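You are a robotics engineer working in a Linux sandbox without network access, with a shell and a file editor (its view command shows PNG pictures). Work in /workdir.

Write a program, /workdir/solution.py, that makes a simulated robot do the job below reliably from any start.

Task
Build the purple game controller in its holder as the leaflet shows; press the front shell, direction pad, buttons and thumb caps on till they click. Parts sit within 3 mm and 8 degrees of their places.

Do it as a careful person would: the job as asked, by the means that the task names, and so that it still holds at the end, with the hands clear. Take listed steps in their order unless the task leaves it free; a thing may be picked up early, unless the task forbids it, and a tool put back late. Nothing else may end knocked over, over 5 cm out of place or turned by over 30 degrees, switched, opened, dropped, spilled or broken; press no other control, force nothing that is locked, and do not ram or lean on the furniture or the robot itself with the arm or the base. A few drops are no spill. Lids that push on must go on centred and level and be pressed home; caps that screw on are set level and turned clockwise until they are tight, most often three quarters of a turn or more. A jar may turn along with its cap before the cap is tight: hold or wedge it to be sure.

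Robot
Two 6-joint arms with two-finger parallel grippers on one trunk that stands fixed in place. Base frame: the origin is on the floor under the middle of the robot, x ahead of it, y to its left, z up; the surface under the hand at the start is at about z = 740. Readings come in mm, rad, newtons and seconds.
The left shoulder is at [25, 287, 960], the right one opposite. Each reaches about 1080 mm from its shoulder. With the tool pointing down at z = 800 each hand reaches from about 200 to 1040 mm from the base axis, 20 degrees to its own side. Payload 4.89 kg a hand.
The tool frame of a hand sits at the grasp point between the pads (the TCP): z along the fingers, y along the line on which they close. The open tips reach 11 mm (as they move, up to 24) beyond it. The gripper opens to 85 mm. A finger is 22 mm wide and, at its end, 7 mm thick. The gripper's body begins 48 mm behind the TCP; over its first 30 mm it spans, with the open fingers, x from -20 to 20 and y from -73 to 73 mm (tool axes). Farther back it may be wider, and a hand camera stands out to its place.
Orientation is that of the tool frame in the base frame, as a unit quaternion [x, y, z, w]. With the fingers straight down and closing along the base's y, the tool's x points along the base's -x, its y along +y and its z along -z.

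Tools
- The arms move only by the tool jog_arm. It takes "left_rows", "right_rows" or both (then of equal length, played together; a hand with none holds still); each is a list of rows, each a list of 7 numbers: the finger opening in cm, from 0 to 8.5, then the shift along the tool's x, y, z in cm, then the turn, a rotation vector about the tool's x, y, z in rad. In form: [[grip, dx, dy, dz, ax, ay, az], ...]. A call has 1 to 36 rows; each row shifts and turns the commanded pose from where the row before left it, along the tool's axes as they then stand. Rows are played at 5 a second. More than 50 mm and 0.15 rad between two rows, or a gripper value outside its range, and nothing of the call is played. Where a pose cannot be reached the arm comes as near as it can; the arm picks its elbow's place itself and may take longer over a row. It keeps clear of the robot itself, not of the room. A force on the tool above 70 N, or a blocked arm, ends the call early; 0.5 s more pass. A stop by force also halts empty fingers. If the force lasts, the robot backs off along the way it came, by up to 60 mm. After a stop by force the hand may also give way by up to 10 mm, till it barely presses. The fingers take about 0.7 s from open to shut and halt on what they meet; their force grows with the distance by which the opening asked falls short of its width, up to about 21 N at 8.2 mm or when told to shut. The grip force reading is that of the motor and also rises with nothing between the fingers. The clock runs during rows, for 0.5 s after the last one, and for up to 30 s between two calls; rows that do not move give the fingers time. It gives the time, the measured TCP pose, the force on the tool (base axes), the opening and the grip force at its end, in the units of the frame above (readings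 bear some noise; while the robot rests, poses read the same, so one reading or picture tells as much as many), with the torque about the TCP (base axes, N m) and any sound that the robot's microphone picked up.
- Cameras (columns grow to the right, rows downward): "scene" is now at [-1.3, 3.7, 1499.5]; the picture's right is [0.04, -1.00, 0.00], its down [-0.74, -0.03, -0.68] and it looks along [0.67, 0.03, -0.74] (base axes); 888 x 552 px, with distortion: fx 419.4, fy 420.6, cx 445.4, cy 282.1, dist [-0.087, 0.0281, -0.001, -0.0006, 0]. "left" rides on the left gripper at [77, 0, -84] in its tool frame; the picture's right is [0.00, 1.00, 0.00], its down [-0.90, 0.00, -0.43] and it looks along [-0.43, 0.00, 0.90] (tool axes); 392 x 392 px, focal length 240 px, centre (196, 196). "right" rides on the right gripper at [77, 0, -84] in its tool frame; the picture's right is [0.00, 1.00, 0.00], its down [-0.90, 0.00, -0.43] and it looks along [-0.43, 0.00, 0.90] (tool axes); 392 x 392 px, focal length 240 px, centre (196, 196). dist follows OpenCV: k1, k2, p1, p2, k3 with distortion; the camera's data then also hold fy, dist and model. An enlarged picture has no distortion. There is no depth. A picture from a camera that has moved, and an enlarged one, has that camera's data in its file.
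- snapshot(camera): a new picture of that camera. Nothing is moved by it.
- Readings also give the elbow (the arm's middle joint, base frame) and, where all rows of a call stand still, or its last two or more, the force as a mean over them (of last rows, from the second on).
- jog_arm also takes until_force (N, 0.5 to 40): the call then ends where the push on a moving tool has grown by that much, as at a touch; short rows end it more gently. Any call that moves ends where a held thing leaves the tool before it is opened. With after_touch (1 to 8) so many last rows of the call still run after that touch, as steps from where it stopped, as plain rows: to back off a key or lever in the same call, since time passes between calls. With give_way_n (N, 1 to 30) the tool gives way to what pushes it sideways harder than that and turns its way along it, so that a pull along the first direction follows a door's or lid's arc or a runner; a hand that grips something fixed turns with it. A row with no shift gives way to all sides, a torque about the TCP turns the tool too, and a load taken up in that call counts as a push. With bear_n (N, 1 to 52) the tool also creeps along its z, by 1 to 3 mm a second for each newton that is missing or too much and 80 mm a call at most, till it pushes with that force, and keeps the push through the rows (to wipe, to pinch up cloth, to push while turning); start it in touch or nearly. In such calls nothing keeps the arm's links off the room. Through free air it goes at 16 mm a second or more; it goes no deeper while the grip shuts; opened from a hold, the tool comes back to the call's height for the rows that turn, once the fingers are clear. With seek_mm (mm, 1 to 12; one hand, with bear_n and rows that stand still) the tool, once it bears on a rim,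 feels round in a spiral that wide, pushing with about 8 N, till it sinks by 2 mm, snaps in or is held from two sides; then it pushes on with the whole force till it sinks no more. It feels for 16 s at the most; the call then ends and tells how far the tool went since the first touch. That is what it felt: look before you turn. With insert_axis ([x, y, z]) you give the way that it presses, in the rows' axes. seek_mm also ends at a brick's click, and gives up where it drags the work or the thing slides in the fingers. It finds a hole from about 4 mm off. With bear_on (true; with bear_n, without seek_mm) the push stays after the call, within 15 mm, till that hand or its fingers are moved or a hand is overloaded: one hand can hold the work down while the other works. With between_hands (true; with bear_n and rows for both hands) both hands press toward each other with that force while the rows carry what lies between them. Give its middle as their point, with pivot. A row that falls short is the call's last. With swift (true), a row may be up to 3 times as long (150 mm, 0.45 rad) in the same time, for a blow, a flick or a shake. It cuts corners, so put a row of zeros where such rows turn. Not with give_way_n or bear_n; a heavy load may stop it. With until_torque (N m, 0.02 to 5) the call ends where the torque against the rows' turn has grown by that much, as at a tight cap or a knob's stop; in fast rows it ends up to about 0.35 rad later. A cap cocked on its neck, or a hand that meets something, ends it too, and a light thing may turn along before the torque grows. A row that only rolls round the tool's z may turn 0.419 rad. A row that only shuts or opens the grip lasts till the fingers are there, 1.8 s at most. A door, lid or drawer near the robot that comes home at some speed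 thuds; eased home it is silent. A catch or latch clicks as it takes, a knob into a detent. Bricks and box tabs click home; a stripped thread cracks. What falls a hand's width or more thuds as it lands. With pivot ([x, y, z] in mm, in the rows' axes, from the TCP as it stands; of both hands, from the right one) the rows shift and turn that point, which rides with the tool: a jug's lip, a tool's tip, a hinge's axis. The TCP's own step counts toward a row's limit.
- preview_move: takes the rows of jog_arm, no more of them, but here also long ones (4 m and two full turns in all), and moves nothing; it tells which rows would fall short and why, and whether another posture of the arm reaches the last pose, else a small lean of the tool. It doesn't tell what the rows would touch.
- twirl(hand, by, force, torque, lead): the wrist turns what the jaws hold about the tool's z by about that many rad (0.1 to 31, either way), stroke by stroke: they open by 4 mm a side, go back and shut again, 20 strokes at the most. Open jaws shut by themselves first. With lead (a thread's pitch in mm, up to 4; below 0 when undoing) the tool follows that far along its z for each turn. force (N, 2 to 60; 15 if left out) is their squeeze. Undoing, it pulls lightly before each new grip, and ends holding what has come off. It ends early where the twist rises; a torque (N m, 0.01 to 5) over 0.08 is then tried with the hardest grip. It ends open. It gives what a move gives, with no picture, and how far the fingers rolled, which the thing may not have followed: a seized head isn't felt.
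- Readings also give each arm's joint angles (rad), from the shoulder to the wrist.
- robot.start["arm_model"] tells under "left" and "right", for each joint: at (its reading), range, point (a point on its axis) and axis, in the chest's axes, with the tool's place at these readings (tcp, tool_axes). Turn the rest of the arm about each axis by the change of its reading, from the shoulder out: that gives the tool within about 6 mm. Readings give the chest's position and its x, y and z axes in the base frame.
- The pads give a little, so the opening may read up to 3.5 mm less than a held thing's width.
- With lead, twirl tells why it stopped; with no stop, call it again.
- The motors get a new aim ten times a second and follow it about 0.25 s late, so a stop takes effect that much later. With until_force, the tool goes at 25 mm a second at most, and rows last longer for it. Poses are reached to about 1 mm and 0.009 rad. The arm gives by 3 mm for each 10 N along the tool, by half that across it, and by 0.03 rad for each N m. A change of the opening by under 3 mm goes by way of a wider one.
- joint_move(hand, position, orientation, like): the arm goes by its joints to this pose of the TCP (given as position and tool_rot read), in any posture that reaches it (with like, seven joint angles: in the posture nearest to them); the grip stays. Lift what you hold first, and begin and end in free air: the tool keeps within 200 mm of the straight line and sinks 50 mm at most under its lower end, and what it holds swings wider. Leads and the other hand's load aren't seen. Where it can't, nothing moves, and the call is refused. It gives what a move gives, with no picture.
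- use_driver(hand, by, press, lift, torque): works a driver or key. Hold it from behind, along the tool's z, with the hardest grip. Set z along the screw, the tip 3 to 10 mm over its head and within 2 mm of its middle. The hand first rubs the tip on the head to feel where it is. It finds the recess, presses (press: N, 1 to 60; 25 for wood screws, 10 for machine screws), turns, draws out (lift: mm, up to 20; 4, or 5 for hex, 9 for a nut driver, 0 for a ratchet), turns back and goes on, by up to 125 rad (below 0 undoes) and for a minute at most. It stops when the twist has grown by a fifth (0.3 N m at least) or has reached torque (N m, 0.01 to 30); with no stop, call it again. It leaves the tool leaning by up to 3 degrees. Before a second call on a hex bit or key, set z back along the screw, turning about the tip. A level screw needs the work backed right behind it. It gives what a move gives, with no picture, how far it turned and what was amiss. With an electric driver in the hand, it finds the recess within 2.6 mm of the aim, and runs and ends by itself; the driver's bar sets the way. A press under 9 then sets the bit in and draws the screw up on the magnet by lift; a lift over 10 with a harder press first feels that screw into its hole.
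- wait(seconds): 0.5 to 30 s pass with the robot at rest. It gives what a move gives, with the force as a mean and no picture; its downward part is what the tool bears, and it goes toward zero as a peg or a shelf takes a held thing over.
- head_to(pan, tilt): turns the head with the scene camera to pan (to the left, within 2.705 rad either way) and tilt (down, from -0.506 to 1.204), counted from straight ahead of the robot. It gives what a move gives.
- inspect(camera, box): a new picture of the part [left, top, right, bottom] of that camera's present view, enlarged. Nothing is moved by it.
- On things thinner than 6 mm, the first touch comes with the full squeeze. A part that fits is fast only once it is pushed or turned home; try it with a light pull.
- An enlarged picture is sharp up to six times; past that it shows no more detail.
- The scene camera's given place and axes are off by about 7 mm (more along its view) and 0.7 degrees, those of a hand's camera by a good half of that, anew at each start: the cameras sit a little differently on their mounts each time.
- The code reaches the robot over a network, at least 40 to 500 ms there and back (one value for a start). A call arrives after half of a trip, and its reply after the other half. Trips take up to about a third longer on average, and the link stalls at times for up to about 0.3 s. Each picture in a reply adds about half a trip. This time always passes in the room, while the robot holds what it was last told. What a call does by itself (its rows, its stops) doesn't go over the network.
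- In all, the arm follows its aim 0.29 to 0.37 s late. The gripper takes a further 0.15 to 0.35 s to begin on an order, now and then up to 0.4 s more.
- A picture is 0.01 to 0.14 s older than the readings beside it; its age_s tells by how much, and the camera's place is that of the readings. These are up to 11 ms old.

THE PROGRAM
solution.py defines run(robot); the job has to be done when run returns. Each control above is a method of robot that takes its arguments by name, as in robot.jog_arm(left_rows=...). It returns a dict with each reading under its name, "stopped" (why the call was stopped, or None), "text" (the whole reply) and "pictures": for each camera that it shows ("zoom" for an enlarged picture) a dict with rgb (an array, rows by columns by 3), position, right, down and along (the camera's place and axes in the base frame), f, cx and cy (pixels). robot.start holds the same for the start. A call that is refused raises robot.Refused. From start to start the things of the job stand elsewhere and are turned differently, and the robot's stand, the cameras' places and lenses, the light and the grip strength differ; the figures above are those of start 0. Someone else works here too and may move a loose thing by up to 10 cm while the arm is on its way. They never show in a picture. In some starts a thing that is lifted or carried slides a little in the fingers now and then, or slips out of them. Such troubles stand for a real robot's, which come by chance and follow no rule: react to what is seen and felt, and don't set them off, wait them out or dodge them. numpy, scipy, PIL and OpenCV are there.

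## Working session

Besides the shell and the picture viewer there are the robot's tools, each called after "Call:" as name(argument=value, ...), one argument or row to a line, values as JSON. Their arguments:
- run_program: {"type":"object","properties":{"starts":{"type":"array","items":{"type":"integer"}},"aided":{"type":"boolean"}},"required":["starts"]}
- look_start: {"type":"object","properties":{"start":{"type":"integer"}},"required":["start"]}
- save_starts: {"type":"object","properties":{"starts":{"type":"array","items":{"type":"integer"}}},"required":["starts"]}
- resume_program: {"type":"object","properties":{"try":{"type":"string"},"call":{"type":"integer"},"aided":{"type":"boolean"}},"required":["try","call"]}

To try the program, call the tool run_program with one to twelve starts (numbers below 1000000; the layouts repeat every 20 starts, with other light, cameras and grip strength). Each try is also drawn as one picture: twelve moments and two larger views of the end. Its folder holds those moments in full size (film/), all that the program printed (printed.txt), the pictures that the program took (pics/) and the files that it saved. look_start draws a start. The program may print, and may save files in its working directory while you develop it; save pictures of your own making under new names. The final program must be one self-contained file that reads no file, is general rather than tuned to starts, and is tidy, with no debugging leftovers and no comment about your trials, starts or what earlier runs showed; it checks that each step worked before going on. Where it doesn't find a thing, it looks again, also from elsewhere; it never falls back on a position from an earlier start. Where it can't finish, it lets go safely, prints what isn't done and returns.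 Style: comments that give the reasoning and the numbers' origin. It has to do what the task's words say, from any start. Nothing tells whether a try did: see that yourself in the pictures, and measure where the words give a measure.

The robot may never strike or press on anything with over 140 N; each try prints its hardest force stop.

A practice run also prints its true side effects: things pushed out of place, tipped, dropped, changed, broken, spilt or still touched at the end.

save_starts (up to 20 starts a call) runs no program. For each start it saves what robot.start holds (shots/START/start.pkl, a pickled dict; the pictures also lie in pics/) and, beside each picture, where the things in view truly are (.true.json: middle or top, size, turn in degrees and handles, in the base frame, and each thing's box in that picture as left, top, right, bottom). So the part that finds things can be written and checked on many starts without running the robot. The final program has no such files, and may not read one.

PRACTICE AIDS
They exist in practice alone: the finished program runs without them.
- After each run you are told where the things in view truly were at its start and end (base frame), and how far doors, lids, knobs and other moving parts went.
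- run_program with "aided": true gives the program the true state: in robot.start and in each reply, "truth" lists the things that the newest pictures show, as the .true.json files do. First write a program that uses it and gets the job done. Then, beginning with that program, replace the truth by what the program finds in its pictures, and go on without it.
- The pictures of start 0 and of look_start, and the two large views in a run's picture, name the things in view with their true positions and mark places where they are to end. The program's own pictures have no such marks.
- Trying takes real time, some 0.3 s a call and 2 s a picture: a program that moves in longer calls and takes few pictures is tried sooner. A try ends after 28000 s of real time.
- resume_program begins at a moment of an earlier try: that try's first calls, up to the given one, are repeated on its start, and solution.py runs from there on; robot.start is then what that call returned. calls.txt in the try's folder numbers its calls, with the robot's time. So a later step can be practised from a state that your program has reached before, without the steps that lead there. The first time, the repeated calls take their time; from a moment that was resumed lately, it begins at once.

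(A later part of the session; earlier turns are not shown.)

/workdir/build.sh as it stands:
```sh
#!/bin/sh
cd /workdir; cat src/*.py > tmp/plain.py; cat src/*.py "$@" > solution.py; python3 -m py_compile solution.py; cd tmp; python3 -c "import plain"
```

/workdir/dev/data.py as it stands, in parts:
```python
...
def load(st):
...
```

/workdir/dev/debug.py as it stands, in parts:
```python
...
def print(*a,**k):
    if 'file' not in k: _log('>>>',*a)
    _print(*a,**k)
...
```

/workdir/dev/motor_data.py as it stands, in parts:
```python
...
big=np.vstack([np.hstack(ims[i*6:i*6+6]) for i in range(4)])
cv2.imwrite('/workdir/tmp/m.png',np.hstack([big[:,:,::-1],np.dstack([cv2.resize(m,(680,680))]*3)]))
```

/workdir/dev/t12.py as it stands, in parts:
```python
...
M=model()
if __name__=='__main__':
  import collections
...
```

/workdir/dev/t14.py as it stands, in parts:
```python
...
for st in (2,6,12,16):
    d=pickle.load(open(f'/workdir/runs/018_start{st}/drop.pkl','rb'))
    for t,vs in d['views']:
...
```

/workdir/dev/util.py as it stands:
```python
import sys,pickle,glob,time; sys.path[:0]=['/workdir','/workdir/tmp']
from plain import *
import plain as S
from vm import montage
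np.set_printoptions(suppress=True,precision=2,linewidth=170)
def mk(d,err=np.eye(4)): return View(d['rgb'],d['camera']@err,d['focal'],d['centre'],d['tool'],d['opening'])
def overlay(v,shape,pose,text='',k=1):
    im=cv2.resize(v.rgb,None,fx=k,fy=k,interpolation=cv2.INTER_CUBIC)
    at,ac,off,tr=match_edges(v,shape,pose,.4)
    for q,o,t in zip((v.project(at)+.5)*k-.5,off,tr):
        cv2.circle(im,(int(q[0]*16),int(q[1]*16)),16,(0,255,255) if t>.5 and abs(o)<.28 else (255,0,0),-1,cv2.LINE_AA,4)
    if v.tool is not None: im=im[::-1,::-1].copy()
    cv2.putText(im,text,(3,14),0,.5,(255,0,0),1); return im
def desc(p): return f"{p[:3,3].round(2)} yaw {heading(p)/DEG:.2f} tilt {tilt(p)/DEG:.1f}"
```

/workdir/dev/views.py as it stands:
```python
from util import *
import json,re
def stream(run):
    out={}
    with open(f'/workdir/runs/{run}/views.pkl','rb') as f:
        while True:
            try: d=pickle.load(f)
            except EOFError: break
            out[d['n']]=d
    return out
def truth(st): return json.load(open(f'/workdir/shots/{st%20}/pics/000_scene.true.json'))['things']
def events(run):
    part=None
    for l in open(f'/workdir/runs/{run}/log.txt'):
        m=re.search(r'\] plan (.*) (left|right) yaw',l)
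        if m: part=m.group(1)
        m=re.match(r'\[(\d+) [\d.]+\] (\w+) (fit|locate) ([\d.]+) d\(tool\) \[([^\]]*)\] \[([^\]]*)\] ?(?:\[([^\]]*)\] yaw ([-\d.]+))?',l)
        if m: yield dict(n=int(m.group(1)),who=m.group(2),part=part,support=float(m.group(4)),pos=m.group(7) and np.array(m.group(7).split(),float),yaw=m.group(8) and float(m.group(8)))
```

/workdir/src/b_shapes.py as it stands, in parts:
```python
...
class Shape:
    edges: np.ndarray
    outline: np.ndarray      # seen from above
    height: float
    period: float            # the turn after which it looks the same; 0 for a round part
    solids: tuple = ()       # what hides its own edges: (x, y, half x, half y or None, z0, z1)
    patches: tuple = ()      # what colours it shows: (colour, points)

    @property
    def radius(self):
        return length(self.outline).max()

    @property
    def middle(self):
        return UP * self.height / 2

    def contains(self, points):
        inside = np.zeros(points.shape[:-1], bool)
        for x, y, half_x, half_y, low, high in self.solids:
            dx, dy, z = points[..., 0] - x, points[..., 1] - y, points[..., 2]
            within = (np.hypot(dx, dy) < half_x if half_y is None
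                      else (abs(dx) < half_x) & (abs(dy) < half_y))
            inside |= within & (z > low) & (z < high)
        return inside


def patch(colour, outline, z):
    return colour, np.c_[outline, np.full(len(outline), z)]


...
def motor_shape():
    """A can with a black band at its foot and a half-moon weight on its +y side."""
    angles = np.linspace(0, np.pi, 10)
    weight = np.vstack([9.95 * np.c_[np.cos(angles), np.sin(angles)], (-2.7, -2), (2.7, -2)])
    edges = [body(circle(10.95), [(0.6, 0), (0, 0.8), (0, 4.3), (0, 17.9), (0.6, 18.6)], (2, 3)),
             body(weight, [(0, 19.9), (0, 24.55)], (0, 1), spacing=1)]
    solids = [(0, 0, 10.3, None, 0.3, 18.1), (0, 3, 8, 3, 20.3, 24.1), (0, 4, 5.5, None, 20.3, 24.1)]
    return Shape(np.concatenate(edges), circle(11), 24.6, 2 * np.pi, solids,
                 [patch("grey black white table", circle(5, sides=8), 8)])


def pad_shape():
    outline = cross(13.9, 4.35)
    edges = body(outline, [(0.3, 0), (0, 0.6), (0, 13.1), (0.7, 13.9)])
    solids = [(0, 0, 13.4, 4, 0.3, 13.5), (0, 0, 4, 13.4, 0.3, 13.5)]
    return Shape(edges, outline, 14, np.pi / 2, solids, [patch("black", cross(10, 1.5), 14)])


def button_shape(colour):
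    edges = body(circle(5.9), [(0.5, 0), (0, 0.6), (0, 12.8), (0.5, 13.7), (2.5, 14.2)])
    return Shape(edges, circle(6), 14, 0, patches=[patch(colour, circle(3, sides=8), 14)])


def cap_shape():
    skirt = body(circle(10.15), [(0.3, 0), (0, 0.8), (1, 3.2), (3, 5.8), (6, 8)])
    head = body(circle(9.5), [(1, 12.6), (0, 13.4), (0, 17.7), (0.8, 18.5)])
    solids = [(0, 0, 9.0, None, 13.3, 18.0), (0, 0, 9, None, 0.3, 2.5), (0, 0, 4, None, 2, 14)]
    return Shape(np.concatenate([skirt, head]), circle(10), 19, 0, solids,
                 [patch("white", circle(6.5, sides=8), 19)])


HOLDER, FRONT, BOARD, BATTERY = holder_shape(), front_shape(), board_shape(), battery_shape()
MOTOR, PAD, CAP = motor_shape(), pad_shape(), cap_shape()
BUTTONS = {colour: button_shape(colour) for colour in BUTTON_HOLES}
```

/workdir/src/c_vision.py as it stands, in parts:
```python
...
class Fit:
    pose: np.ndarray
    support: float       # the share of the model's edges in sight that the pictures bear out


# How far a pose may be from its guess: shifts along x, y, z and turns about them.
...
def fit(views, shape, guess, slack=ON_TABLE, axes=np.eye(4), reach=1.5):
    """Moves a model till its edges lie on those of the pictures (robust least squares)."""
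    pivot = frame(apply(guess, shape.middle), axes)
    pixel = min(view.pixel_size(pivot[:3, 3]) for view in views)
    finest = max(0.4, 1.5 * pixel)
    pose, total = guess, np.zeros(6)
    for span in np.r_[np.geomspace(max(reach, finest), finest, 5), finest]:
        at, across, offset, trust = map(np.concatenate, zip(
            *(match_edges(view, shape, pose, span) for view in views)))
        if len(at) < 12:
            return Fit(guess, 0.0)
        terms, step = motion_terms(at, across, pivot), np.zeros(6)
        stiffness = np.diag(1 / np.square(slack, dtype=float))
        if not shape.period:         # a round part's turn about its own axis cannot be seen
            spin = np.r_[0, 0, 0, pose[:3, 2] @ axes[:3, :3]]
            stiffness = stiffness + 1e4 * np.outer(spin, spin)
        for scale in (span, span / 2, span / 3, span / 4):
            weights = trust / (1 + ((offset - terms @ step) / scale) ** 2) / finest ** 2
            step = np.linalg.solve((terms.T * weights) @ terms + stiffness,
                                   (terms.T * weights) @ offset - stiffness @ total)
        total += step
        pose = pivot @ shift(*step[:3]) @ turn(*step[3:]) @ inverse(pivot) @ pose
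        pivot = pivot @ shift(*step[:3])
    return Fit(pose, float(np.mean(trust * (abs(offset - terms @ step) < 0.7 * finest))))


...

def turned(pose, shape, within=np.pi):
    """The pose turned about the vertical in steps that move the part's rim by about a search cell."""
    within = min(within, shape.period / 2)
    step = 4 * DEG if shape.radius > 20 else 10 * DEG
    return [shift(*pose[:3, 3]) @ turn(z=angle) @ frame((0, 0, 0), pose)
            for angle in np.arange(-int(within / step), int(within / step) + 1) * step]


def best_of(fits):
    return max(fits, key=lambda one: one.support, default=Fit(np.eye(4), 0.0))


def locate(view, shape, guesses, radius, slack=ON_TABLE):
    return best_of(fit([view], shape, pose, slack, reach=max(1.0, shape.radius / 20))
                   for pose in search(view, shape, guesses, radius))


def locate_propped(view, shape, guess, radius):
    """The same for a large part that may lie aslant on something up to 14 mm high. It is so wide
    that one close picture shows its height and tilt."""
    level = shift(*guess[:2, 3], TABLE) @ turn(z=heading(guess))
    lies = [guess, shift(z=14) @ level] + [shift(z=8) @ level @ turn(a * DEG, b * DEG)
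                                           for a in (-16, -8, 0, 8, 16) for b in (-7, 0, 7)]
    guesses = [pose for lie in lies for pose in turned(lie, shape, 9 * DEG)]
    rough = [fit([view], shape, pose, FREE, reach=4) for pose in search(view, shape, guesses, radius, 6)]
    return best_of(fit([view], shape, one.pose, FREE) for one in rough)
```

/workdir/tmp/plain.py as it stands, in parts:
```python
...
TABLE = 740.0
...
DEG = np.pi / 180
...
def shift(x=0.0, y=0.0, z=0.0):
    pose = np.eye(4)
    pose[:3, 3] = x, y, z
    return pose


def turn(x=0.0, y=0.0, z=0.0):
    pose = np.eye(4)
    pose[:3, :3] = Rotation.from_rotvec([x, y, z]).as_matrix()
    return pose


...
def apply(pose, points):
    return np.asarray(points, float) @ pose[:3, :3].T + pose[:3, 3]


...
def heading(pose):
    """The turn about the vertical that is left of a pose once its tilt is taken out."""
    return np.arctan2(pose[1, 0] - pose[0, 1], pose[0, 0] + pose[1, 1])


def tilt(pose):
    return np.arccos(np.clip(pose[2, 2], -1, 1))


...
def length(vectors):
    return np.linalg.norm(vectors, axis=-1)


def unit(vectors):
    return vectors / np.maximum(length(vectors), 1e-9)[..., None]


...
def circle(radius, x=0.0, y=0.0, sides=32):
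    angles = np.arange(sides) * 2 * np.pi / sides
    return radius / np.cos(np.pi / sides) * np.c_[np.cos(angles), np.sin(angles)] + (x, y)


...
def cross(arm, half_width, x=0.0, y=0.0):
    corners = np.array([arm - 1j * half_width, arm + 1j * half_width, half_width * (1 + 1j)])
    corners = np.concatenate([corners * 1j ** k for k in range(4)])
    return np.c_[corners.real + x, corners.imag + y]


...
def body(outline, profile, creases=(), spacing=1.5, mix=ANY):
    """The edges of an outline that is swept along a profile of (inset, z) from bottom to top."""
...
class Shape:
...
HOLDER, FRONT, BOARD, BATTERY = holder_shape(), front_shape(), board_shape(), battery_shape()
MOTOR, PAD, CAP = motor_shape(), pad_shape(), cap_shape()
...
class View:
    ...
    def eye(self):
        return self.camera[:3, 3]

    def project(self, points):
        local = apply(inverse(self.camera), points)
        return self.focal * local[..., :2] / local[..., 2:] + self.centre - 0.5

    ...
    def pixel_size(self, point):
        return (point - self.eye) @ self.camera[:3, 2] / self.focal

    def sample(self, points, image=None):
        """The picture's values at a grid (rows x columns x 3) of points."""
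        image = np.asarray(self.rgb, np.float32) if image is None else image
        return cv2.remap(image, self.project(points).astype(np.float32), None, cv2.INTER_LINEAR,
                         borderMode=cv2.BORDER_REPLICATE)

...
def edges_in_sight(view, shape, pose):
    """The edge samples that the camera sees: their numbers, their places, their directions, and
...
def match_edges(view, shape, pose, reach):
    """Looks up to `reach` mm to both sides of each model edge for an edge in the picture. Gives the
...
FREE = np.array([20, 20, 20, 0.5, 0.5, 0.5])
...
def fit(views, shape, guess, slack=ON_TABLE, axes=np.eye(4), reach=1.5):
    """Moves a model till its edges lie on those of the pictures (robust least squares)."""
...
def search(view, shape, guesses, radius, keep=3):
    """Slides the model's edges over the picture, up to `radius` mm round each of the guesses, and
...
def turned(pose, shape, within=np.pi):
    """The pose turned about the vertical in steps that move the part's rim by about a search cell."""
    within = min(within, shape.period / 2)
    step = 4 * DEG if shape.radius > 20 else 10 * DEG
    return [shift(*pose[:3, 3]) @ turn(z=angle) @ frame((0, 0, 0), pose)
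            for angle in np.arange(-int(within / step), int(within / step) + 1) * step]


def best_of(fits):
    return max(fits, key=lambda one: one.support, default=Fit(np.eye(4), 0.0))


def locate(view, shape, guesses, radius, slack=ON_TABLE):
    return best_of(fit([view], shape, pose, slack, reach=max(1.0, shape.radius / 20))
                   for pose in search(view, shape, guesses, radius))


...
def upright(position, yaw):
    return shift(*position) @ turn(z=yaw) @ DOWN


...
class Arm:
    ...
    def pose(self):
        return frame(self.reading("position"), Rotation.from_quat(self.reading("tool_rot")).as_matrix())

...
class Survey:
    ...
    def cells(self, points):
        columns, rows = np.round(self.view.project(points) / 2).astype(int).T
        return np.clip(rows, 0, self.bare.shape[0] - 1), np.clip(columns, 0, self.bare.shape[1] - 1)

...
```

View /workdir/tmp/m1.png

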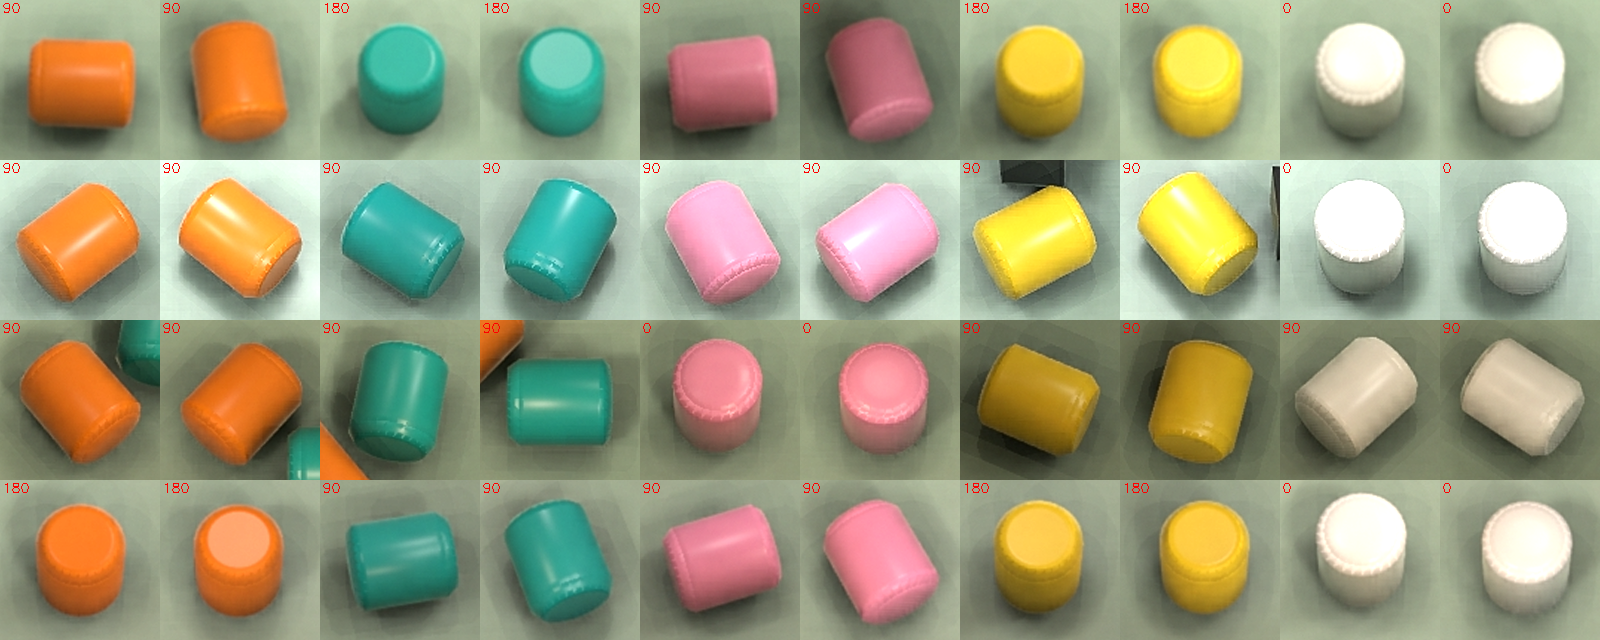

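View /workdir/tmp/m0.png

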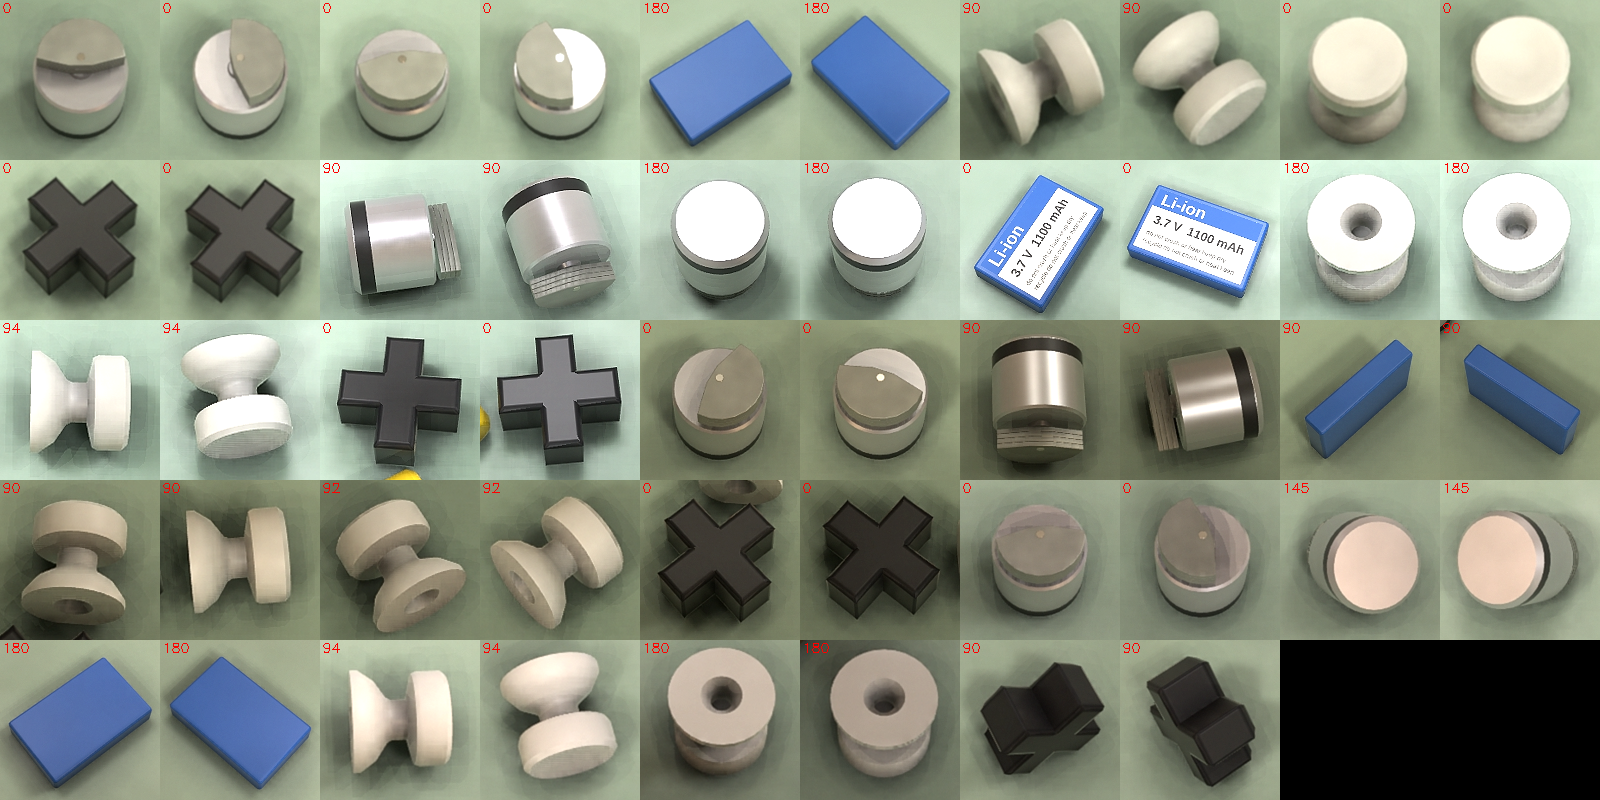

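```bash
cd /workdir && nproc && cat > dev/t15.py <<'E'
from views import *
import collections
from multiprocessing import Pool
def button():
    edges = body(circle(5.95), [(1.5, 0), (0, 1.5), (0, 13.0), (0.3, 13.65), (1.0, 14)],spacing=1)
    return Shape(edges, circle(6), 14, 0)
def cap():
    e = body(circle(10), [(0,0),(0, 1), (1.5,3), (5, 5.8), (6.3, 7),(6.3,11),(0.7,12),(0.7,18.2),(1.5,19)],creases=(0,))
    solids = [(0, 0, 8.9, None, 12.3, 18.6), (0, 0, 8.5, None, 0.3, 2.5), (0, 0, 3.2, None, 2, 14),(0,0,5.5,None,2,4.8)]
    return Shape(e, circle(10), 19, 0, solids)
def motor():
    angles = np.linspace(0, np.pi, 10)
    weight = np.vstack([9.95 * np.c_[np.cos(angles), np.sin(angles)], (-2.7, -2), (2.7, -2)])
    edges = [body(circle(10.95), [(1.2, 0), (0, 1.2), (0, 4.4), (0, 17.9), (0.6, 18.6)], (1,2, 3)),
             body(weight, [(0, 19.9), (0, 24.55)], (0, 1), spacing=1)]
    return replace(MOTOR,edges=np.concatenate(edges))
SH={'button':button(),'cap':cap(),'motor':motor(),'pad':PAD,'pack':BATTERY}
def attitudes(shape):
    spins=np.arange(0,shape.period or 1,np.pi/4 if shape.period<2 and shape.period else np.pi/2)
    out=[]
    for t in np.arange(0,181,22.5)*DEG:
        if np.sin(t)<.1: out+=turned(turn(x=t),shape)
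        else: out+=[turn(z=a)@turn(x=t)@turn(z=s) for a in np.linspace(0,2*np.pi,round(20*np.sin(t)),endpoint=False) for s in spins]
    return [a@shift(*-shape.middle) for a in out]
def job(a):
    st,t,vs=a; k=t['name'].split()[-1]; sh=SH[k]; V=[mk(x) for x in vs]; t0=time.time()
    g=[shift(*t['centre'])@a for a in attitudes(sh)]
    c=[p for v in V for p in search(v,sh,g,8,6)]
    f=best_of(fit(V,sh,p,FREE,reach=2.5) for p in c); f=fit(V,sh,f.pose,FREE)
    fl=[fit(V,sh,f.pose@shift(*sh.middle)@turn(z=s)@turn(x=np.pi)@shift(*-sh.middle),FREE) for s in (0,np.pi)]
    fs=sorted([f,best_of(fl)],key=lambda f:-f.support)
    return st,k,t,V,fs,time.time()-t0
if __name__=='__main__':
    A=[(st,t,vs) for st in (2,6,12,16) for t,vs in pickle.load(open(f'/workdir/runs/018_start{st}/drop.pkl','rb'))['views']]
    R=Pool(8).map(job,A); pickle.dump(R,open('/workdir/tmp/fallen.pkl','wb'))
    for st,k,t,V,fs,dt in sorted(R,key=lambda r:r[1]):
        print(st,k,t['tilt'],f'-> {tilt(fs[0].pose)/DEG:.0f} {fs[0].support:.2f} flipped {fs[1].support:.2f}',apply(fs[0].pose,SH[k].middle)-t['centre'],f'{dt:.1f}s')
E
cd dev; OMP_NUM_THREADS=1 python3 t15.py
```

```text
2
2 button 90 -> 93 0.95 flipped 0.90 [-0.29  0.26 -0.25] 1.3s
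2 button 180 -> 2 0.91 flipped 0.89 [ 0.04 -0.12 -1.16] 1.3s
2 button 90 -> 89 0.93 flipped 0.89 [-0.37  0.09 -0.09] 1.4s
2 button 180 -> 178 0.99 flipped 0.99 [-0.21  0.29 -0.18] 1.5s
2 button 0 -> 179 0.90 flipped 0.90 [-0.    0.09  0.2 ] 1.3s
6 button 90 -> 88 1.00 flipped 0.92 [ 0.23  0.11 -0.47] 1.9s
6 button 90 -> 89 0.93 flipped 0.82 [-0.49 -0.1   0.23] 1.0s
6 button 90 -> 90 0.99 flipped 0.93 [-0.31  0.11  0.23] 0.8s
6 button 90 -> 90 1.00 flipped 0.91 [0.43 0.61 0.  ] 1.6s
6 button 0 -> 180 0.89 flipped 0.89 [ 0.33 -0.22  0.29] 1.5s
12 button 90 -> 89 1.00 flipped 0.92 [ 0.45 -0.16 -1.19] 1.5s
12 button 90 -> 87 0.95 flipped 0.78 [ 0.22  0.21 -1.1 ] 1.8s
12 button 0 -> 1 0.93 flipped 0.93 [ 0.68 -0.03 -0.64] 1.6s
12 button 90 -> 88 0.98 flipped 0.95 [ 0.01 -0.03 -0.5 ] 1.8s
12 button 90 -> 90 0.98 flipped 0.91 [ 0.63 -0.07  0.13] 1.2s
16 button 180 -> 179 0.96 flipped 0.96 [-0.2   0.18 -0.09] 1.1s
16 button 90 -> 88 0.93 flipped 0.88 [-0.29  0.02 -0.15] 1.8s
16 button 90 -> 93 0.93 flipped 0.85 [-0.32 -0.35  0.73] 1.5s
16 button 180 -> 179 0.99 flipped 0.99 [ 0.64 -0.11  0.08] 1.3s
16 button 0 -> 1 0.90 flipped 0.89 [ 0.54 -0.59  0.57] 1.1s
2 cap 90 -> 89 0.61 flipped 0.44 [ 0.07 -0.35  0.39] 2.7s
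2 cap 0 -> 1 0.82 flipped 0.49 [0.43 0.28 0.55] 1.8s
6 cap 180 -> 179 0.81 flipped 0.55 [-0.73  0.11  0.86] 1.9s
6 cap 94 -> 94 0.81 flipped 0.56 [0.01 0.27 0.06] 2.3s
12 cap 90 -> 90 0.70 flipped 0.48 [0.1  0.7  0.07] 1.6s
12 cap 92 -> 92 0.69 flipped 0.52 [ 0.11  0.6  -0.39] 2.0s
16 cap 94 -> 92 0.72 flipped 0.37 [0.18 0.11 0.76] 2.7s
16 cap 180 -> 179 0.83 flipped 0.54 [ 0.39 -0.49  1.55] 2.0s
2 motor 0 -> 180 0.68 flipped 0.57 [-0.    0.01 -1.86] 4.7s
2 motor 0 -> 0 0.85 flipped 0.59 [-0.36  0.01  0.1 ] 3.2s
6 motor 90 -> 91 0.85 flipped 0.54 [-0.51 -0.17 -0.14] 7.3s
6 motor 180 -> 174 0.65 flipped 0.59 [-0.05  0.39 -1.28] 6.3s
12 motor 0 -> 0 0.93 flipped 0.73 [ 0.14  0.14 -0.1 ] 6.3s
12 motor 90 -> 90 0.87 flipped 0.47 [ 0.49  0.07 -0.86] 4.7s
16 motor 0 -> 180 0.74 flipped 0.71 [ 0.51 -0.06 -1.26] 5.8s
16 motor 145 -> 145 0.88 flipped 0.51 [0.46 0.11 0.23] 6.2s
2 pack 180 -> 179 0.82 flipped 0.59 [-0.19  0.24 -0.38] 5.6s
6 pack 0 -> 0 0.96 flipped 0.94 [-0.5   0.34  0.71] 3.9s
12 pack 90 -> 90 0.95 flipped 0.55 [ 0.47  0.09 -1.25] 5.6s
16 pack 180 -> 179 0.91 flipped 0.63 [-0.22  0.12 -0.  ] 1.5s
2 pad 0 -> 1 0.97 flipped 0.95 [ 0.51 -0.52 -0.37] 3.6s
6 pad 0 -> 2 0.87 flipped 0.87 [-0.11  0.25  0.36] 3.5s
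12 pad 0 -> 1 0.96 flipped 0.94 [ 0.68  0.52 -0.47] 2.9s
16 pad 90 -> 89 0.88 flipped 0.81 [-0.03 -0.34  0.29] 2.5s
```

```bash
cd /workdir && cat > dev/t16.py <<'E'
from t15 import *
R=pickle.load(open('/workdir/tmp/fallen.pkl','rb'))
# sections: sample the plane through the axis, square to the sight, in views that are near side-on
ims=[]
for st,k,t,V,fs,dt in sorted(R,key=lambda r:r[1]):
    p=fs[0].pose; sh=SH[k]; c=apply(p,sh.middle)
    for v in V:
        s=unit(v.eye-c)
        if abs(s@p[:3,2])<.2 and k in('button','cap','motor'):
            e=unit(np.cross(s,p[:3,2])); h={'button':8,'cap':12,'motor':14}[k]
            g=np.mgrid[h:-h:385j,-h:h:385j]; im=v.sample(c+g[0][...,None]*p[:3,2]+g[1][...,None]*e).astype('u1')
            for z in range(0,int(sh.height)+2,2):
                for r in range(-12,13,2): cv2.circle(im,(int(192+r*192/h),int(192-(z-sh.height/2)*192/h)),1,(0,0,255) if z%10 and r%10 else (255,0,0),-1)
            cv2.putText(im,f'{s@p[:3,2]:.2f}',(2,12),0,.45,(255,0,0)); ims.append(im)
    if k=='pad' and (t['tilt'] or st==6):
        for v in V[:2 if t['tilt'] else 1]:
            q=v.project(c); h=18/v.pixel_size(c); ims.append(np.uint8(255*(cv2.warpAffine(v.rgb,np.c_[-np.eye(2)*h/192,q+h],(385,385),flags=cv2.INTER_CUBIC|cv2.WARP_INVERSE_MAP)/255)**.55))
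ims=ims[1:]; ims+=[0*ims[0]]*(-len(ims)%4); cv2.imwrite('/workdir/tmp/m.png',np.vstack([np.hstack(ims[i:i+4]) for i in range(0,len(ims),4)])[:,:,::-1])
E
cd dev; python3 t16.py
```

```text
(no output)
```

View /workdir/tmp/m.png

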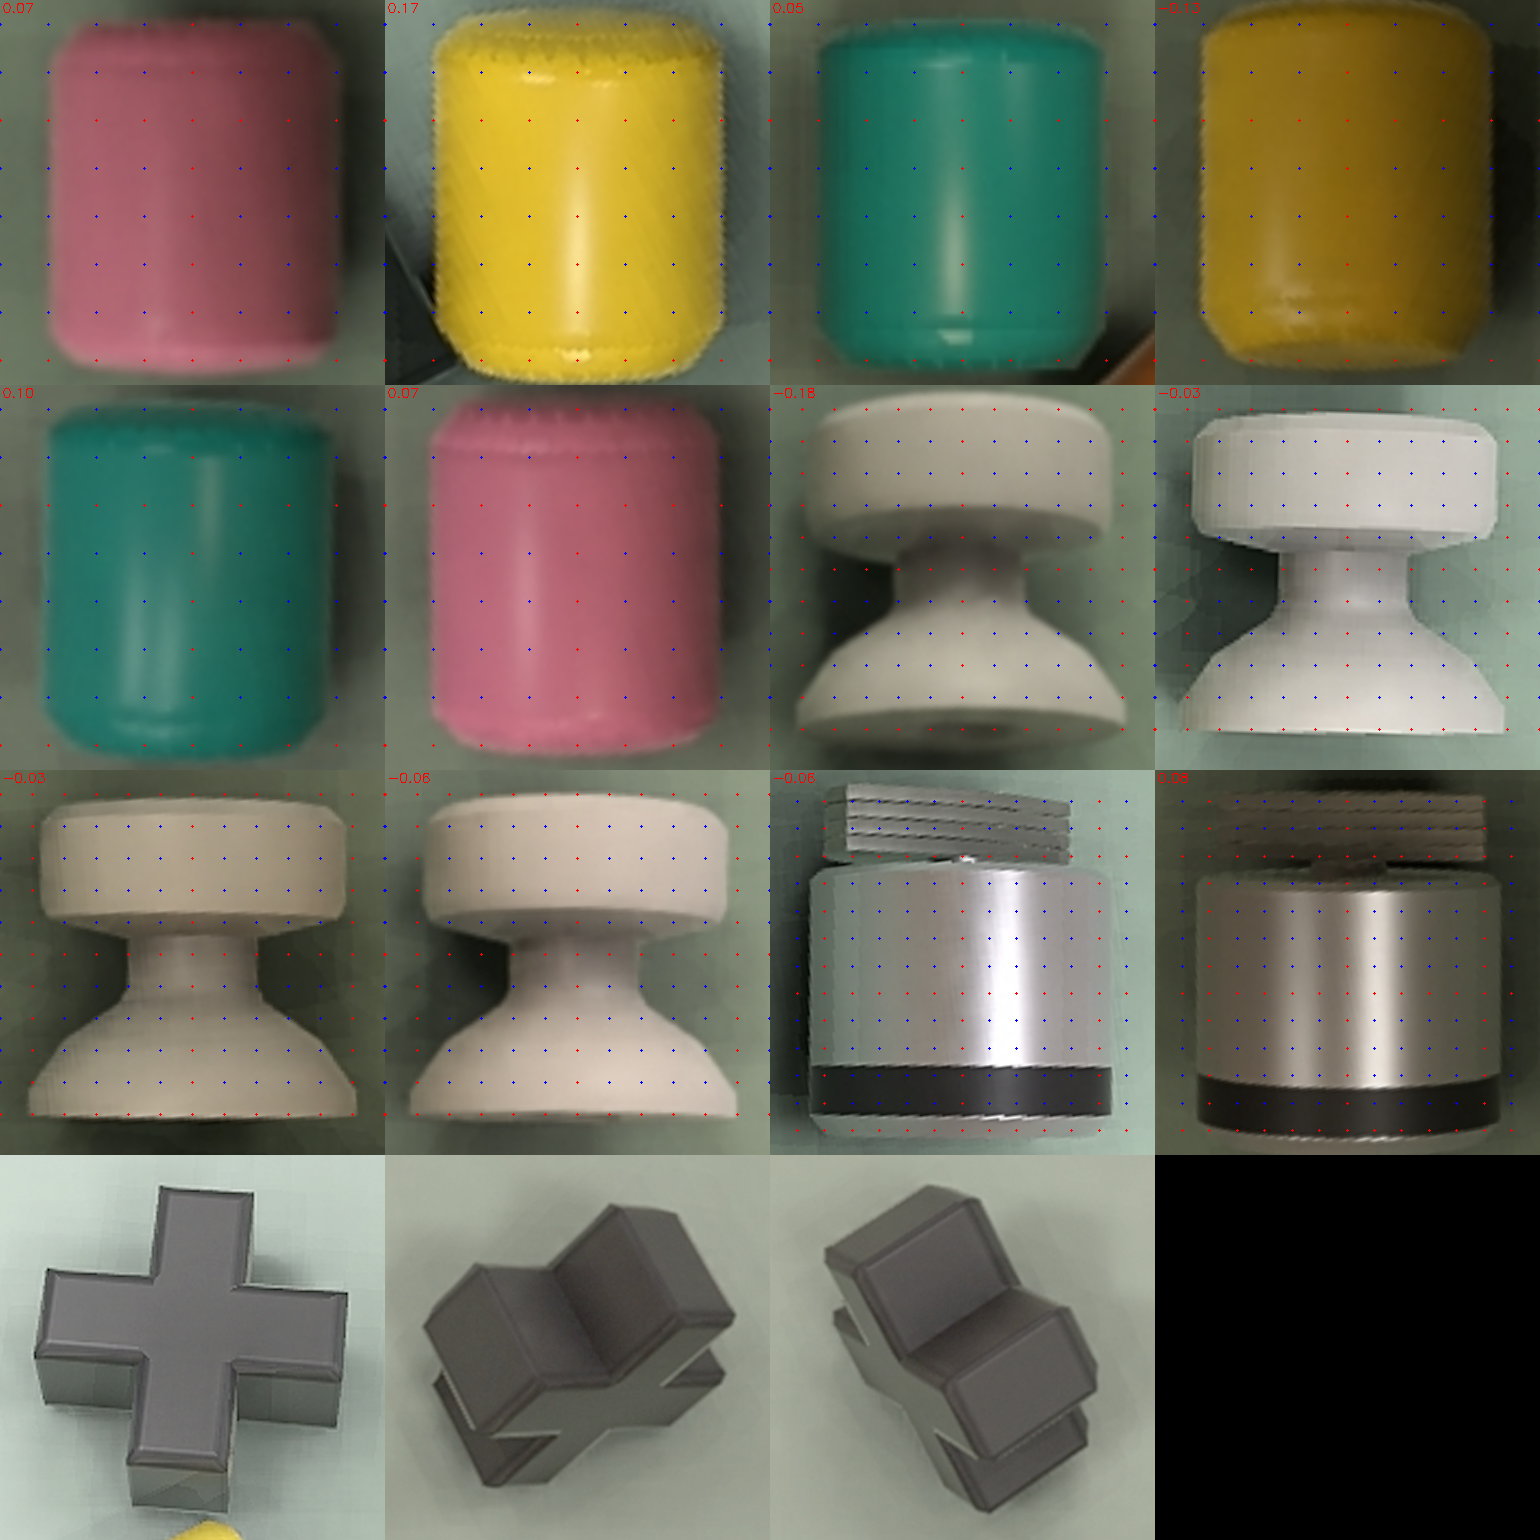

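```bash
cd /workdir && cat > dev/t17.py <<'E'
from t15 import *
import os
R=pickle.load(open('/workdir/tmp/fallen.pkl','rb'))
U=collections.defaultdict(list)
for run in sorted(os.listdir('/workdir/runs')):
    if run[:3] not in('015','016'): continue
    V=stream(run)
    for e in events(run):
        if e['who']=='measure' and e['support']>.6: U[e['part'].split()[-1]].append(([mk(V[e['n']])],shift(*e['pos'])@turn(z=e['yaw']*DEG)))
pickle.dump(U,open('/workdir/tmp/upright.pkl','wb'))
P={'button':(circle(6),[(1.6,0),(0,1.7),(0,12.8),(.35,13.6),(1.2,14)],(),1),
   'cap':(circle(10),[(-.15,0),(-.1,1.3),(1.7,4.2),(4,6.2),(6,7.6),(6,11),(1,12.3),(.5,13.3),(.5,18.1),(1.5,19)],(),1.5),
   'pad':(cross(14,4.4),[(1.5,0),(0,1.5),(0,13.1),(.8,14)],(),1.5),
   'motor':(circle(11),[(1.4, 0), (0, 1.3), (0, 4.6), (0, 17.9), (0.6, 18.6)],(1,2,3),1.5)}
for k,(outl,prof,cr,sp) in P.items():
    prof=np.array(prof,float)
    for it in range(4):
        e=body(outl,prof,cr,sp); n0=len(e)
        if k=='motor': e=np.concatenate([e,SH[k].edges[SH[k].edges['at'][:,2]>19.5]])
        sh=replace(SH[k],edges=e); data=[]
        for V,p in U[k][:40]: data.append((V,locate(V[0],sh,turned(p,sh),2) if k=='motor' else fit(V,sh,p),.4))
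        for st,kk,t,V,fs,dt in R:
            if kk==k:
                fs=[fit(V,sh,f.pose,FREE) for f in fs if abs(tilt(f.pose)/DEG-t['tilt'])<15]
                if fs: data.append((V,best_of(fs),1))
        A=[];b=[]
        for V,f,w in data:
            for v in V:
                idx,*_=edges_in_sight(v,sh,f.pose); at,ac,off,tr=match_edges(v,sh,f.pose,.5); loc=ac@f.pose[:3,:3]
                for i,j in enumerate(idx):
                    if j>=n0 or tr[i]<.5: continue
                    z=e['at'][j,2]; wt=np.array([np.interp(z,prof[:,1],np.eye(len(prof))[m]) for m in range(len(prof))])
                    o=unit(e['out'][j]*(1,1,0)); ww=w/(1+(off[i]/.2)**2)**.5
                    A.append(ww*np.outer(wt,[-loc[i]@o,loc[i,2]]).ravel()); b.append(ww*off[i])
        x=np.linalg.lstsq(np.vstack([A,1.5*np.eye(prof.size)]),np.r_[b,np.zeros(prof.size)],rcond=None)[0]; prof+=x.reshape(-1,2)
    print(k,prof.round(2).tolist(),np.mean([f.support for V,f,w in data if w<1]).round(2),np.mean([f.support for V,f,w in data if w==1]).round(2))
E
cd dev; python3 t17.py
```

```text
button [[1.29, 0.11], [0.05, 1.65], [0.07, 12.84], [0.22, 13.3], [0.93, 13.95]] 0.97 0.96
cap [[-0.08, 0.0], [-0.18, 1.21], [1.78, 4.42], [4.15, 6.09], [5.86, 7.68], [5.97, 10.9], [1.02, 12.21], [0.53, 13.17], [0.54, 18.04], [1.48, 19.05]] 0.93 0.91
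pad [[1.45, -0.1], [0.04, 1.58], [-0.01, 12.98], [0.78, 14.0]] 0.93 0.95
motor [[1.81, -0.4], [0.08, 1.13], [0.04, 4.53], [0.06, 18.02], [0.74, 18.72]] 0.91 0.8
```

```bash
cd /workdir && cp -r src tmp/src_v1 && python3 - <<'E'
p='src/b_shapes.py'; s=open(p).read()
s=s.replace('[(0.6, 0), (0, 0.8), (0, 4.3), (0, 17.9), (0.6, 18.6)], (2, 3))','[(1.4, 0), (0, 1.2), (0, 4.5), (0, 18), (0.7, 18.7)], (1, 2, 3))')
a=s.index('def pad_shape'); b=s.index('HOLDER, FRONT, BOARD')
s=s[:a]+'''def pad_shape():
    """Like a button, it has a wide bevel at its foot and a narrow one at its top."""
    outline = cross(14, 4.4)
    edges = body(outline, [(1.4, 0), (0, 1.55), (0, 13), (0.8, 14)], spacing=1.2)
    solids = [(0, 0, 13.5, 4, 1.4, 13.2), (0, 0, 4, 13.5, 1.4, 13.2)]
    return Shape(edges, outline, 14, np.pi / 2, solids, [patch("black", cross(10, 1.5), 14)])


def button_shape(colour):
    edges = body(circle(5.95), [(1.35, 0), (0, 1.65), (0, 12.9), (0.25, 13.45), (0.95, 14)], spacing=0.8)
    return Shape(edges, circle(6), 14, 0, patches=[patch(colour, circle(3, sides=8), 14)])


def cap_shape():
    """A skirt with a socket below it, a neck and a head."""
    edges = body(circle(10.15), [(0, 0), (0, 1.2), (1.95, 4.4), (4.3, 6.1), (6.05, 7.7), (6.1, 10.9),
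                                 (1.15, 12.2), (0.7, 13.2), (0.7, 18.05), (1.65, 19.05)], (0,))
    solids = [(0, 0, 8.9, None, 12.5, 18.4), (0, 0, 9, None, 0.3, 2.5), (0, 0, 3.6, None, 2, 14),
              (0, 0, 7.4, None, 2, 4.6)]
    return Shape(edges, circle(10), 19, 0, solids, [patch("white", circle(6.5, sides=8), 19)])


'''+s[b:]
s=s.replace('"""A skirt with a socket below it, a neck and a head."""','"""A skirt, a neck and a head."""')
s=s.replace('''    @property
    def middle(self):''','''    @property
    def large(self):
        return self.radius > 50

    @property
    def middle(self):''')
open(p,'w').write(s)
p='src/c_vision.py'; s=open(p).read()
s=s.replace('''    support: float       # the share of the model's edges in sight that the pictures bear out
''','''    support: float       # the share of the model's edges in sight that the pictures bear out
    count: int = 1       # how many edge samples are in sight
''')
s=s.replace('''    return Fit(pose, float(np.mean(trust * (abs(offset - terms @ step) < 0.7 * finest))))''','''    return Fit(pose, np.mean(trust * np.exp(-((offset - terms @ step) / (0.8 * finest)) ** 2)), len(at))''')
a=s.index('def turned'); 
s=s[:a]+'''def turned(pose, shape, within=np.pi):
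    """The pose turned about its own axis in steps that move the part's rim by about two search cells."""
    step = 4 * DEG if shape.radius > 20 else 7.5 * DEG
    count = int(min(within, shape.period / 2) / step + 1e-6)
    return [pose @ turn(z=k * step) for k in range(-count, count + 1)]


def best_of(fits):
    """Of two fits that are borne out equally well, the one that explains more edges is better."""
    return max(fits, key=lambda one: one.support * one.count ** 0.15, default=Fit(np.eye(4), 0.0))


def locate(view, shape, guesses, radius):
    """Finds a part that stands on the table."""
    return best_of(fit([view], shape, pose, reach=max(1.0, shape.radius / 20))
                   for pose in search(view, shape, guesses, radius))


def locate_propped(views, shape, guess, radius, slack=FREE):
    """Finds a large part that may lie aslant on something, up to 14 mm higher than guessed."""
    level = shift(*guess[:3, 3]) @ turn(z=heading(guess))
    lies = [guess, shift(z=14) @ level] + [shift(z=max(TABLE + 8 - guess[2, 3], 0)) @ level @ turn(a, b)
                                           for a in DEG * np.arange(-24, 25, 8) for b in DEG * np.arange(-14, 15, 7)]
    guesses = [pose for lie in lies for pose in turned(lie, shape, 9 * DEG)]
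    rough = [fit(views, shape, pose, slack, reach=4) for pose in search(views[0], shape, guesses, radius, 6)]
    return best_of(fit(views, shape, one.pose, slack) for one in rough)


def locate_fallen(views, shape, middles):
    """Finds a small part in any attitude, with its middle near one of the given points."""
    spins = np.arange(0, shape.period or 1, min(shape.period / 2, np.pi / 2) or 1)
    lies = turned(np.eye(4), shape) + turned(turn(x=np.pi), shape) + [
        turn(z=yaw) @ turn(x=lean) @ turn(z=spin) for lean in np.arange(1, 8) * np.pi / 8
        for yaw in np.linspace(0, 2 * np.pi, round(20 * np.sin(lean)), endpoint=False) for spin in spins]
    return best_of(fit(views, shape, pose, FREE, reach=2.5) for view in views for middle in middles
                   for pose in search(view, shape, [shift(*middle) @ lie @ shift(*-shape.middle) for lie in lies], 12, 6))


def either_end_up(views, shape, pose):
    """Settles which end of a part is its top, and its turn about its axis."""
    ends = pose, pose @ shift(z=shape.height) @ turn(x=np.pi)
    return best_of(fit(views, shape, guess, FREE) for end in ends for view in views
                   for guess in search(view, shape, turned(end, shape), 2))


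'''
open(p,'w').write(s)
E
./build.sh dev/debug.py; ls runs/016_start47/pics | head -14 | tr '\n' ' '; cat runs/016_start47/pics/$(ls runs/016_start47/pics | grep zoom.json | head -1); sed -n '/right motor: in place/,/battery: in place/p' runs/015_start33/log.txt | cut -c1-130 | head; cat > dev/t18.py <<'E'
from views import *
from multiprocessing import Pool
SH={'button':BUTTONS['white'],'cap':CAP,'motor':MOTOR,'pad':PAD,'pack':BATTERY}
def job(a):
    st,t,vs=a; k=t['name'].split()[-1]; sh=SH[k]; V=[mk(x) for x in vs]; t0=time.time()
    f=locate_fallen(V,sh,[np.array([*t['centre'][:2],TABLE+sh.height/2])+(3,-3,0)])
    g=either_end_up(V,sh,f.pose)
    o=best_of(fit(V,sh,q,FREE) for v in V for q in search(v,sh,turned(g.pose@shift(z=sh.height)@turn(x=np.pi),sh),2))
    return f"{k} {st} {t['tilt']} -> {tilt(g.pose)/DEG:.0f} rough {f.support:.2f} best {g.support:.2f} other {o.support*(o.count/g.count)**.15:.2f} {length(apply(g.pose,sh.middle)-t['centre']):.1f}mm {time.time()-t0:.0f}s"
if __name__=='__main__':
    A=[(st,t,vs) for st in (2,6,12,16) for t,vs in pickle.load(open(f'/workdir/runs/018_start{st}/drop.pkl','rb'))['views']]
    R=sorted(Pool(2).map(job,A))
    for i in range(0,len(R),2): print(' | '.join(R[i:i+2]))
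E
cd dev; OMP_NUM_THREADS=1 python3 t18.py
```

```text
000_left.json 000_left.png 000_right.json 000_right.png 000_scene.json 000_scene.png 005_scene.json 005_scene.png 006_zoom.json 006_zoom.png 007_zoom.json 007_zoom.png 008_zoom.json 008_zoom.png {"position": [-2.5, -0.1, 1497.7], "right": [-0.0001, -1.0, 0.0], "down": [-0.7512, 0.0001, -0.66], "along": [0.66, -0.0001, -0.7512], "f": 1702.9, "cx": -285.9, "cy": -79.1, "age_s": 0.069}[74 112.5] >>> right motor: in place
[85 116.1] stock {'battery': None, 'board': (531, -35), 'front shell': (744, -123), 'direction pad': (580, 196), 'white button': (
[85 116.1] plan board left yaw 90 room [6.]
[87 124.7] measure locate 0.34 d(tool) [-2.7   5.27 -0.01] [-0.  -0.  -2.7] [526.42 -32.95 740.  ] yaw -177.5 tilt 0.0
[87 124.7] measure locate_propped 0.98 d(tool) [-0.91  7.2  -9.04] [ 0.1 -0.2  0.2] [524.46 -34.73 749.02] yaw 179.7 tilt 0.2
[87 124.7] plan board left yaw 90 room [5.]
[96 147.8] bear 3 [ -79.54 -235.97   -0.38] yaw -0.4 tilt 0.0 [ 0.6 -0.4  1.6]
[109 157.1] stock {'battery': (528, -33), 'board': (459, 128), 'front shell': (744, -123), 'direction pad': (580, 196), 'white but
[109 157.1] plan battery left yaw 34 room [46.33]
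[111 166.1] measure locate 0.96 d(tool) [ 0.35  1.34 -0.  ] [-0. -0. -0.] [527.51 -32.72 740.  ] yaw 124.0 tilt 0.0
button 12 0 -> 1 rough 0.83 best 0.82 other 0.82 1.0mm 0s | button 12 90 -> 87 rough 0.83 best 0.83 other 0.75 1.1mm 0s
button 12 90 -> 88 rough 0.91 best 0.90 other 0.86 0.5mm 0s | button 12 90 -> 90 rough 0.87 best 0.87 other 0.81 0.6mm 0s
button 12 90 -> 90 rough 0.94 best 0.94 other 0.86 1.3mm 0s | button 16 0 -> 1 rough 0.83 best 0.83 other 0.83 1.0mm 0s
button 16 180 -> 0 rough 0.96 best 0.96 other 0.96 0.8mm 0s | button 16 180 -> 1 rough 0.92 best 0.92 other 0.91 0.6mm 0s
button 16 90 -> 88 rough 0.83 best 0.82 other 0.81 0.9mm 0s | button 16 90 -> 89 rough 0.84 best 0.84 other 0.79 0.3mm 0s
button 2 0 -> 0 rough 0.84 best 0.84 other 0.84 0.3mm 0s | button 2 180 -> 2 rough 0.85 best 0.85 other 0.85 1.1mm 0s
button 2 180 -> 2 rough 0.89 best 0.90 other 0.90 0.8mm 0s | button 2 90 -> 89 rough 0.83 best 0.83 other 0.81 0.4mm 0s
button 2 90 -> 93 rough 0.91 best 0.91 other 0.84 0.5mm 0s | button 6 0 -> 180 rough 0.84 best 0.85 other 0.85 0.5mm 0s
button 6 90 -> 89 rough 0.93 best 0.93 other 0.86 0.6mm 0s | button 6 90 -> 90 rough 0.85 best 0.85 other 0.77 0.5mm 0s
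button 6 90 -> 90 rough 0.95 best 0.95 other 0.87 0.8mm 0s | button 6 90 -> 90 rough 0.97 best 0.97 other 0.90 0.4mm 0s
cap 12 90 -> 90 rough 0.91 best 0.91 other 0.44 0.8mm 1s | cap 12 92 -> 92 rough 0.91 best 0.91 other 0.44 1.0mm 1s
cap 16 180 -> 180 rough 0.81 best 0.81 other 0.50 1.5mm 1s | cap 16 94 -> 93 rough 0.89 best 0.89 other 0.38 0.5mm 1s
cap 2 0 -> 0 rough 0.77 best 0.77 other 0.50 0.6mm 1s | cap 2 90 -> 90 rough 0.85 best 0.85 other 0.38 0.4mm 1s
cap 6 180 -> 180 rough 0.81 best 0.81 other 0.56 0.7mm 1s | cap 6 94 -> 94 rough 0.94 best 0.94 other 0.51 0.5mm 1s
motor 12 0 -> 0 rough 0.86 best 0.86 other 0.59 0.2mm 2s | motor 12 90 -> 90 rough 0.81 best 0.81 other 0.49 1.0mm 2s
motor 16 0 -> 0 rough 0.68 best 0.79 other 0.64 1.2mm 2s | motor 16 145 -> 161 rough 0.53 best 0.53 other 0.47 4.1mm 2s
motor 2 0 -> 0 rough 0.77 best 0.77 other 0.49 0.4mm 2s | motor 2 0 -> 0 rough 0.81 best 0.81 other 0.59 0.4mm 2s
motor 6 180 -> 180 rough 0.77 best 0.79 other 0.61 0.7mm 2s | motor 6 90 -> 91 rough 0.81 best 0.81 other 0.49 0.6mm 3s
pack 12 90 -> 90 rough 0.70 best 0.88 other 0.55 1.3mm 2s | pack 16 180 -> 179 rough 0.86 best 0.86 other 0.62 0.2mm 2s
pack 2 180 -> 179 rough 0.80 best 0.80 other 0.58 0.5mm 2s | pack 6 0 -> 0 rough 0.87 best 0.87 other 0.77 0.9mm 2s
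pad 12 0 -> 0 rough 0.85 best 0.85 other 0.85 1.1mm 1s | pad 16 90 -> 90 rough 0.88 best 0.88 other 0.80 0.5mm 1s
pad 2 0 -> 180 rough 0.88 best 0.88 other 0.88 0.7mm 1s | pad 6 0 -> 1 rough 0.87 best 0.86 other 0.86 0.3mm 1s
```

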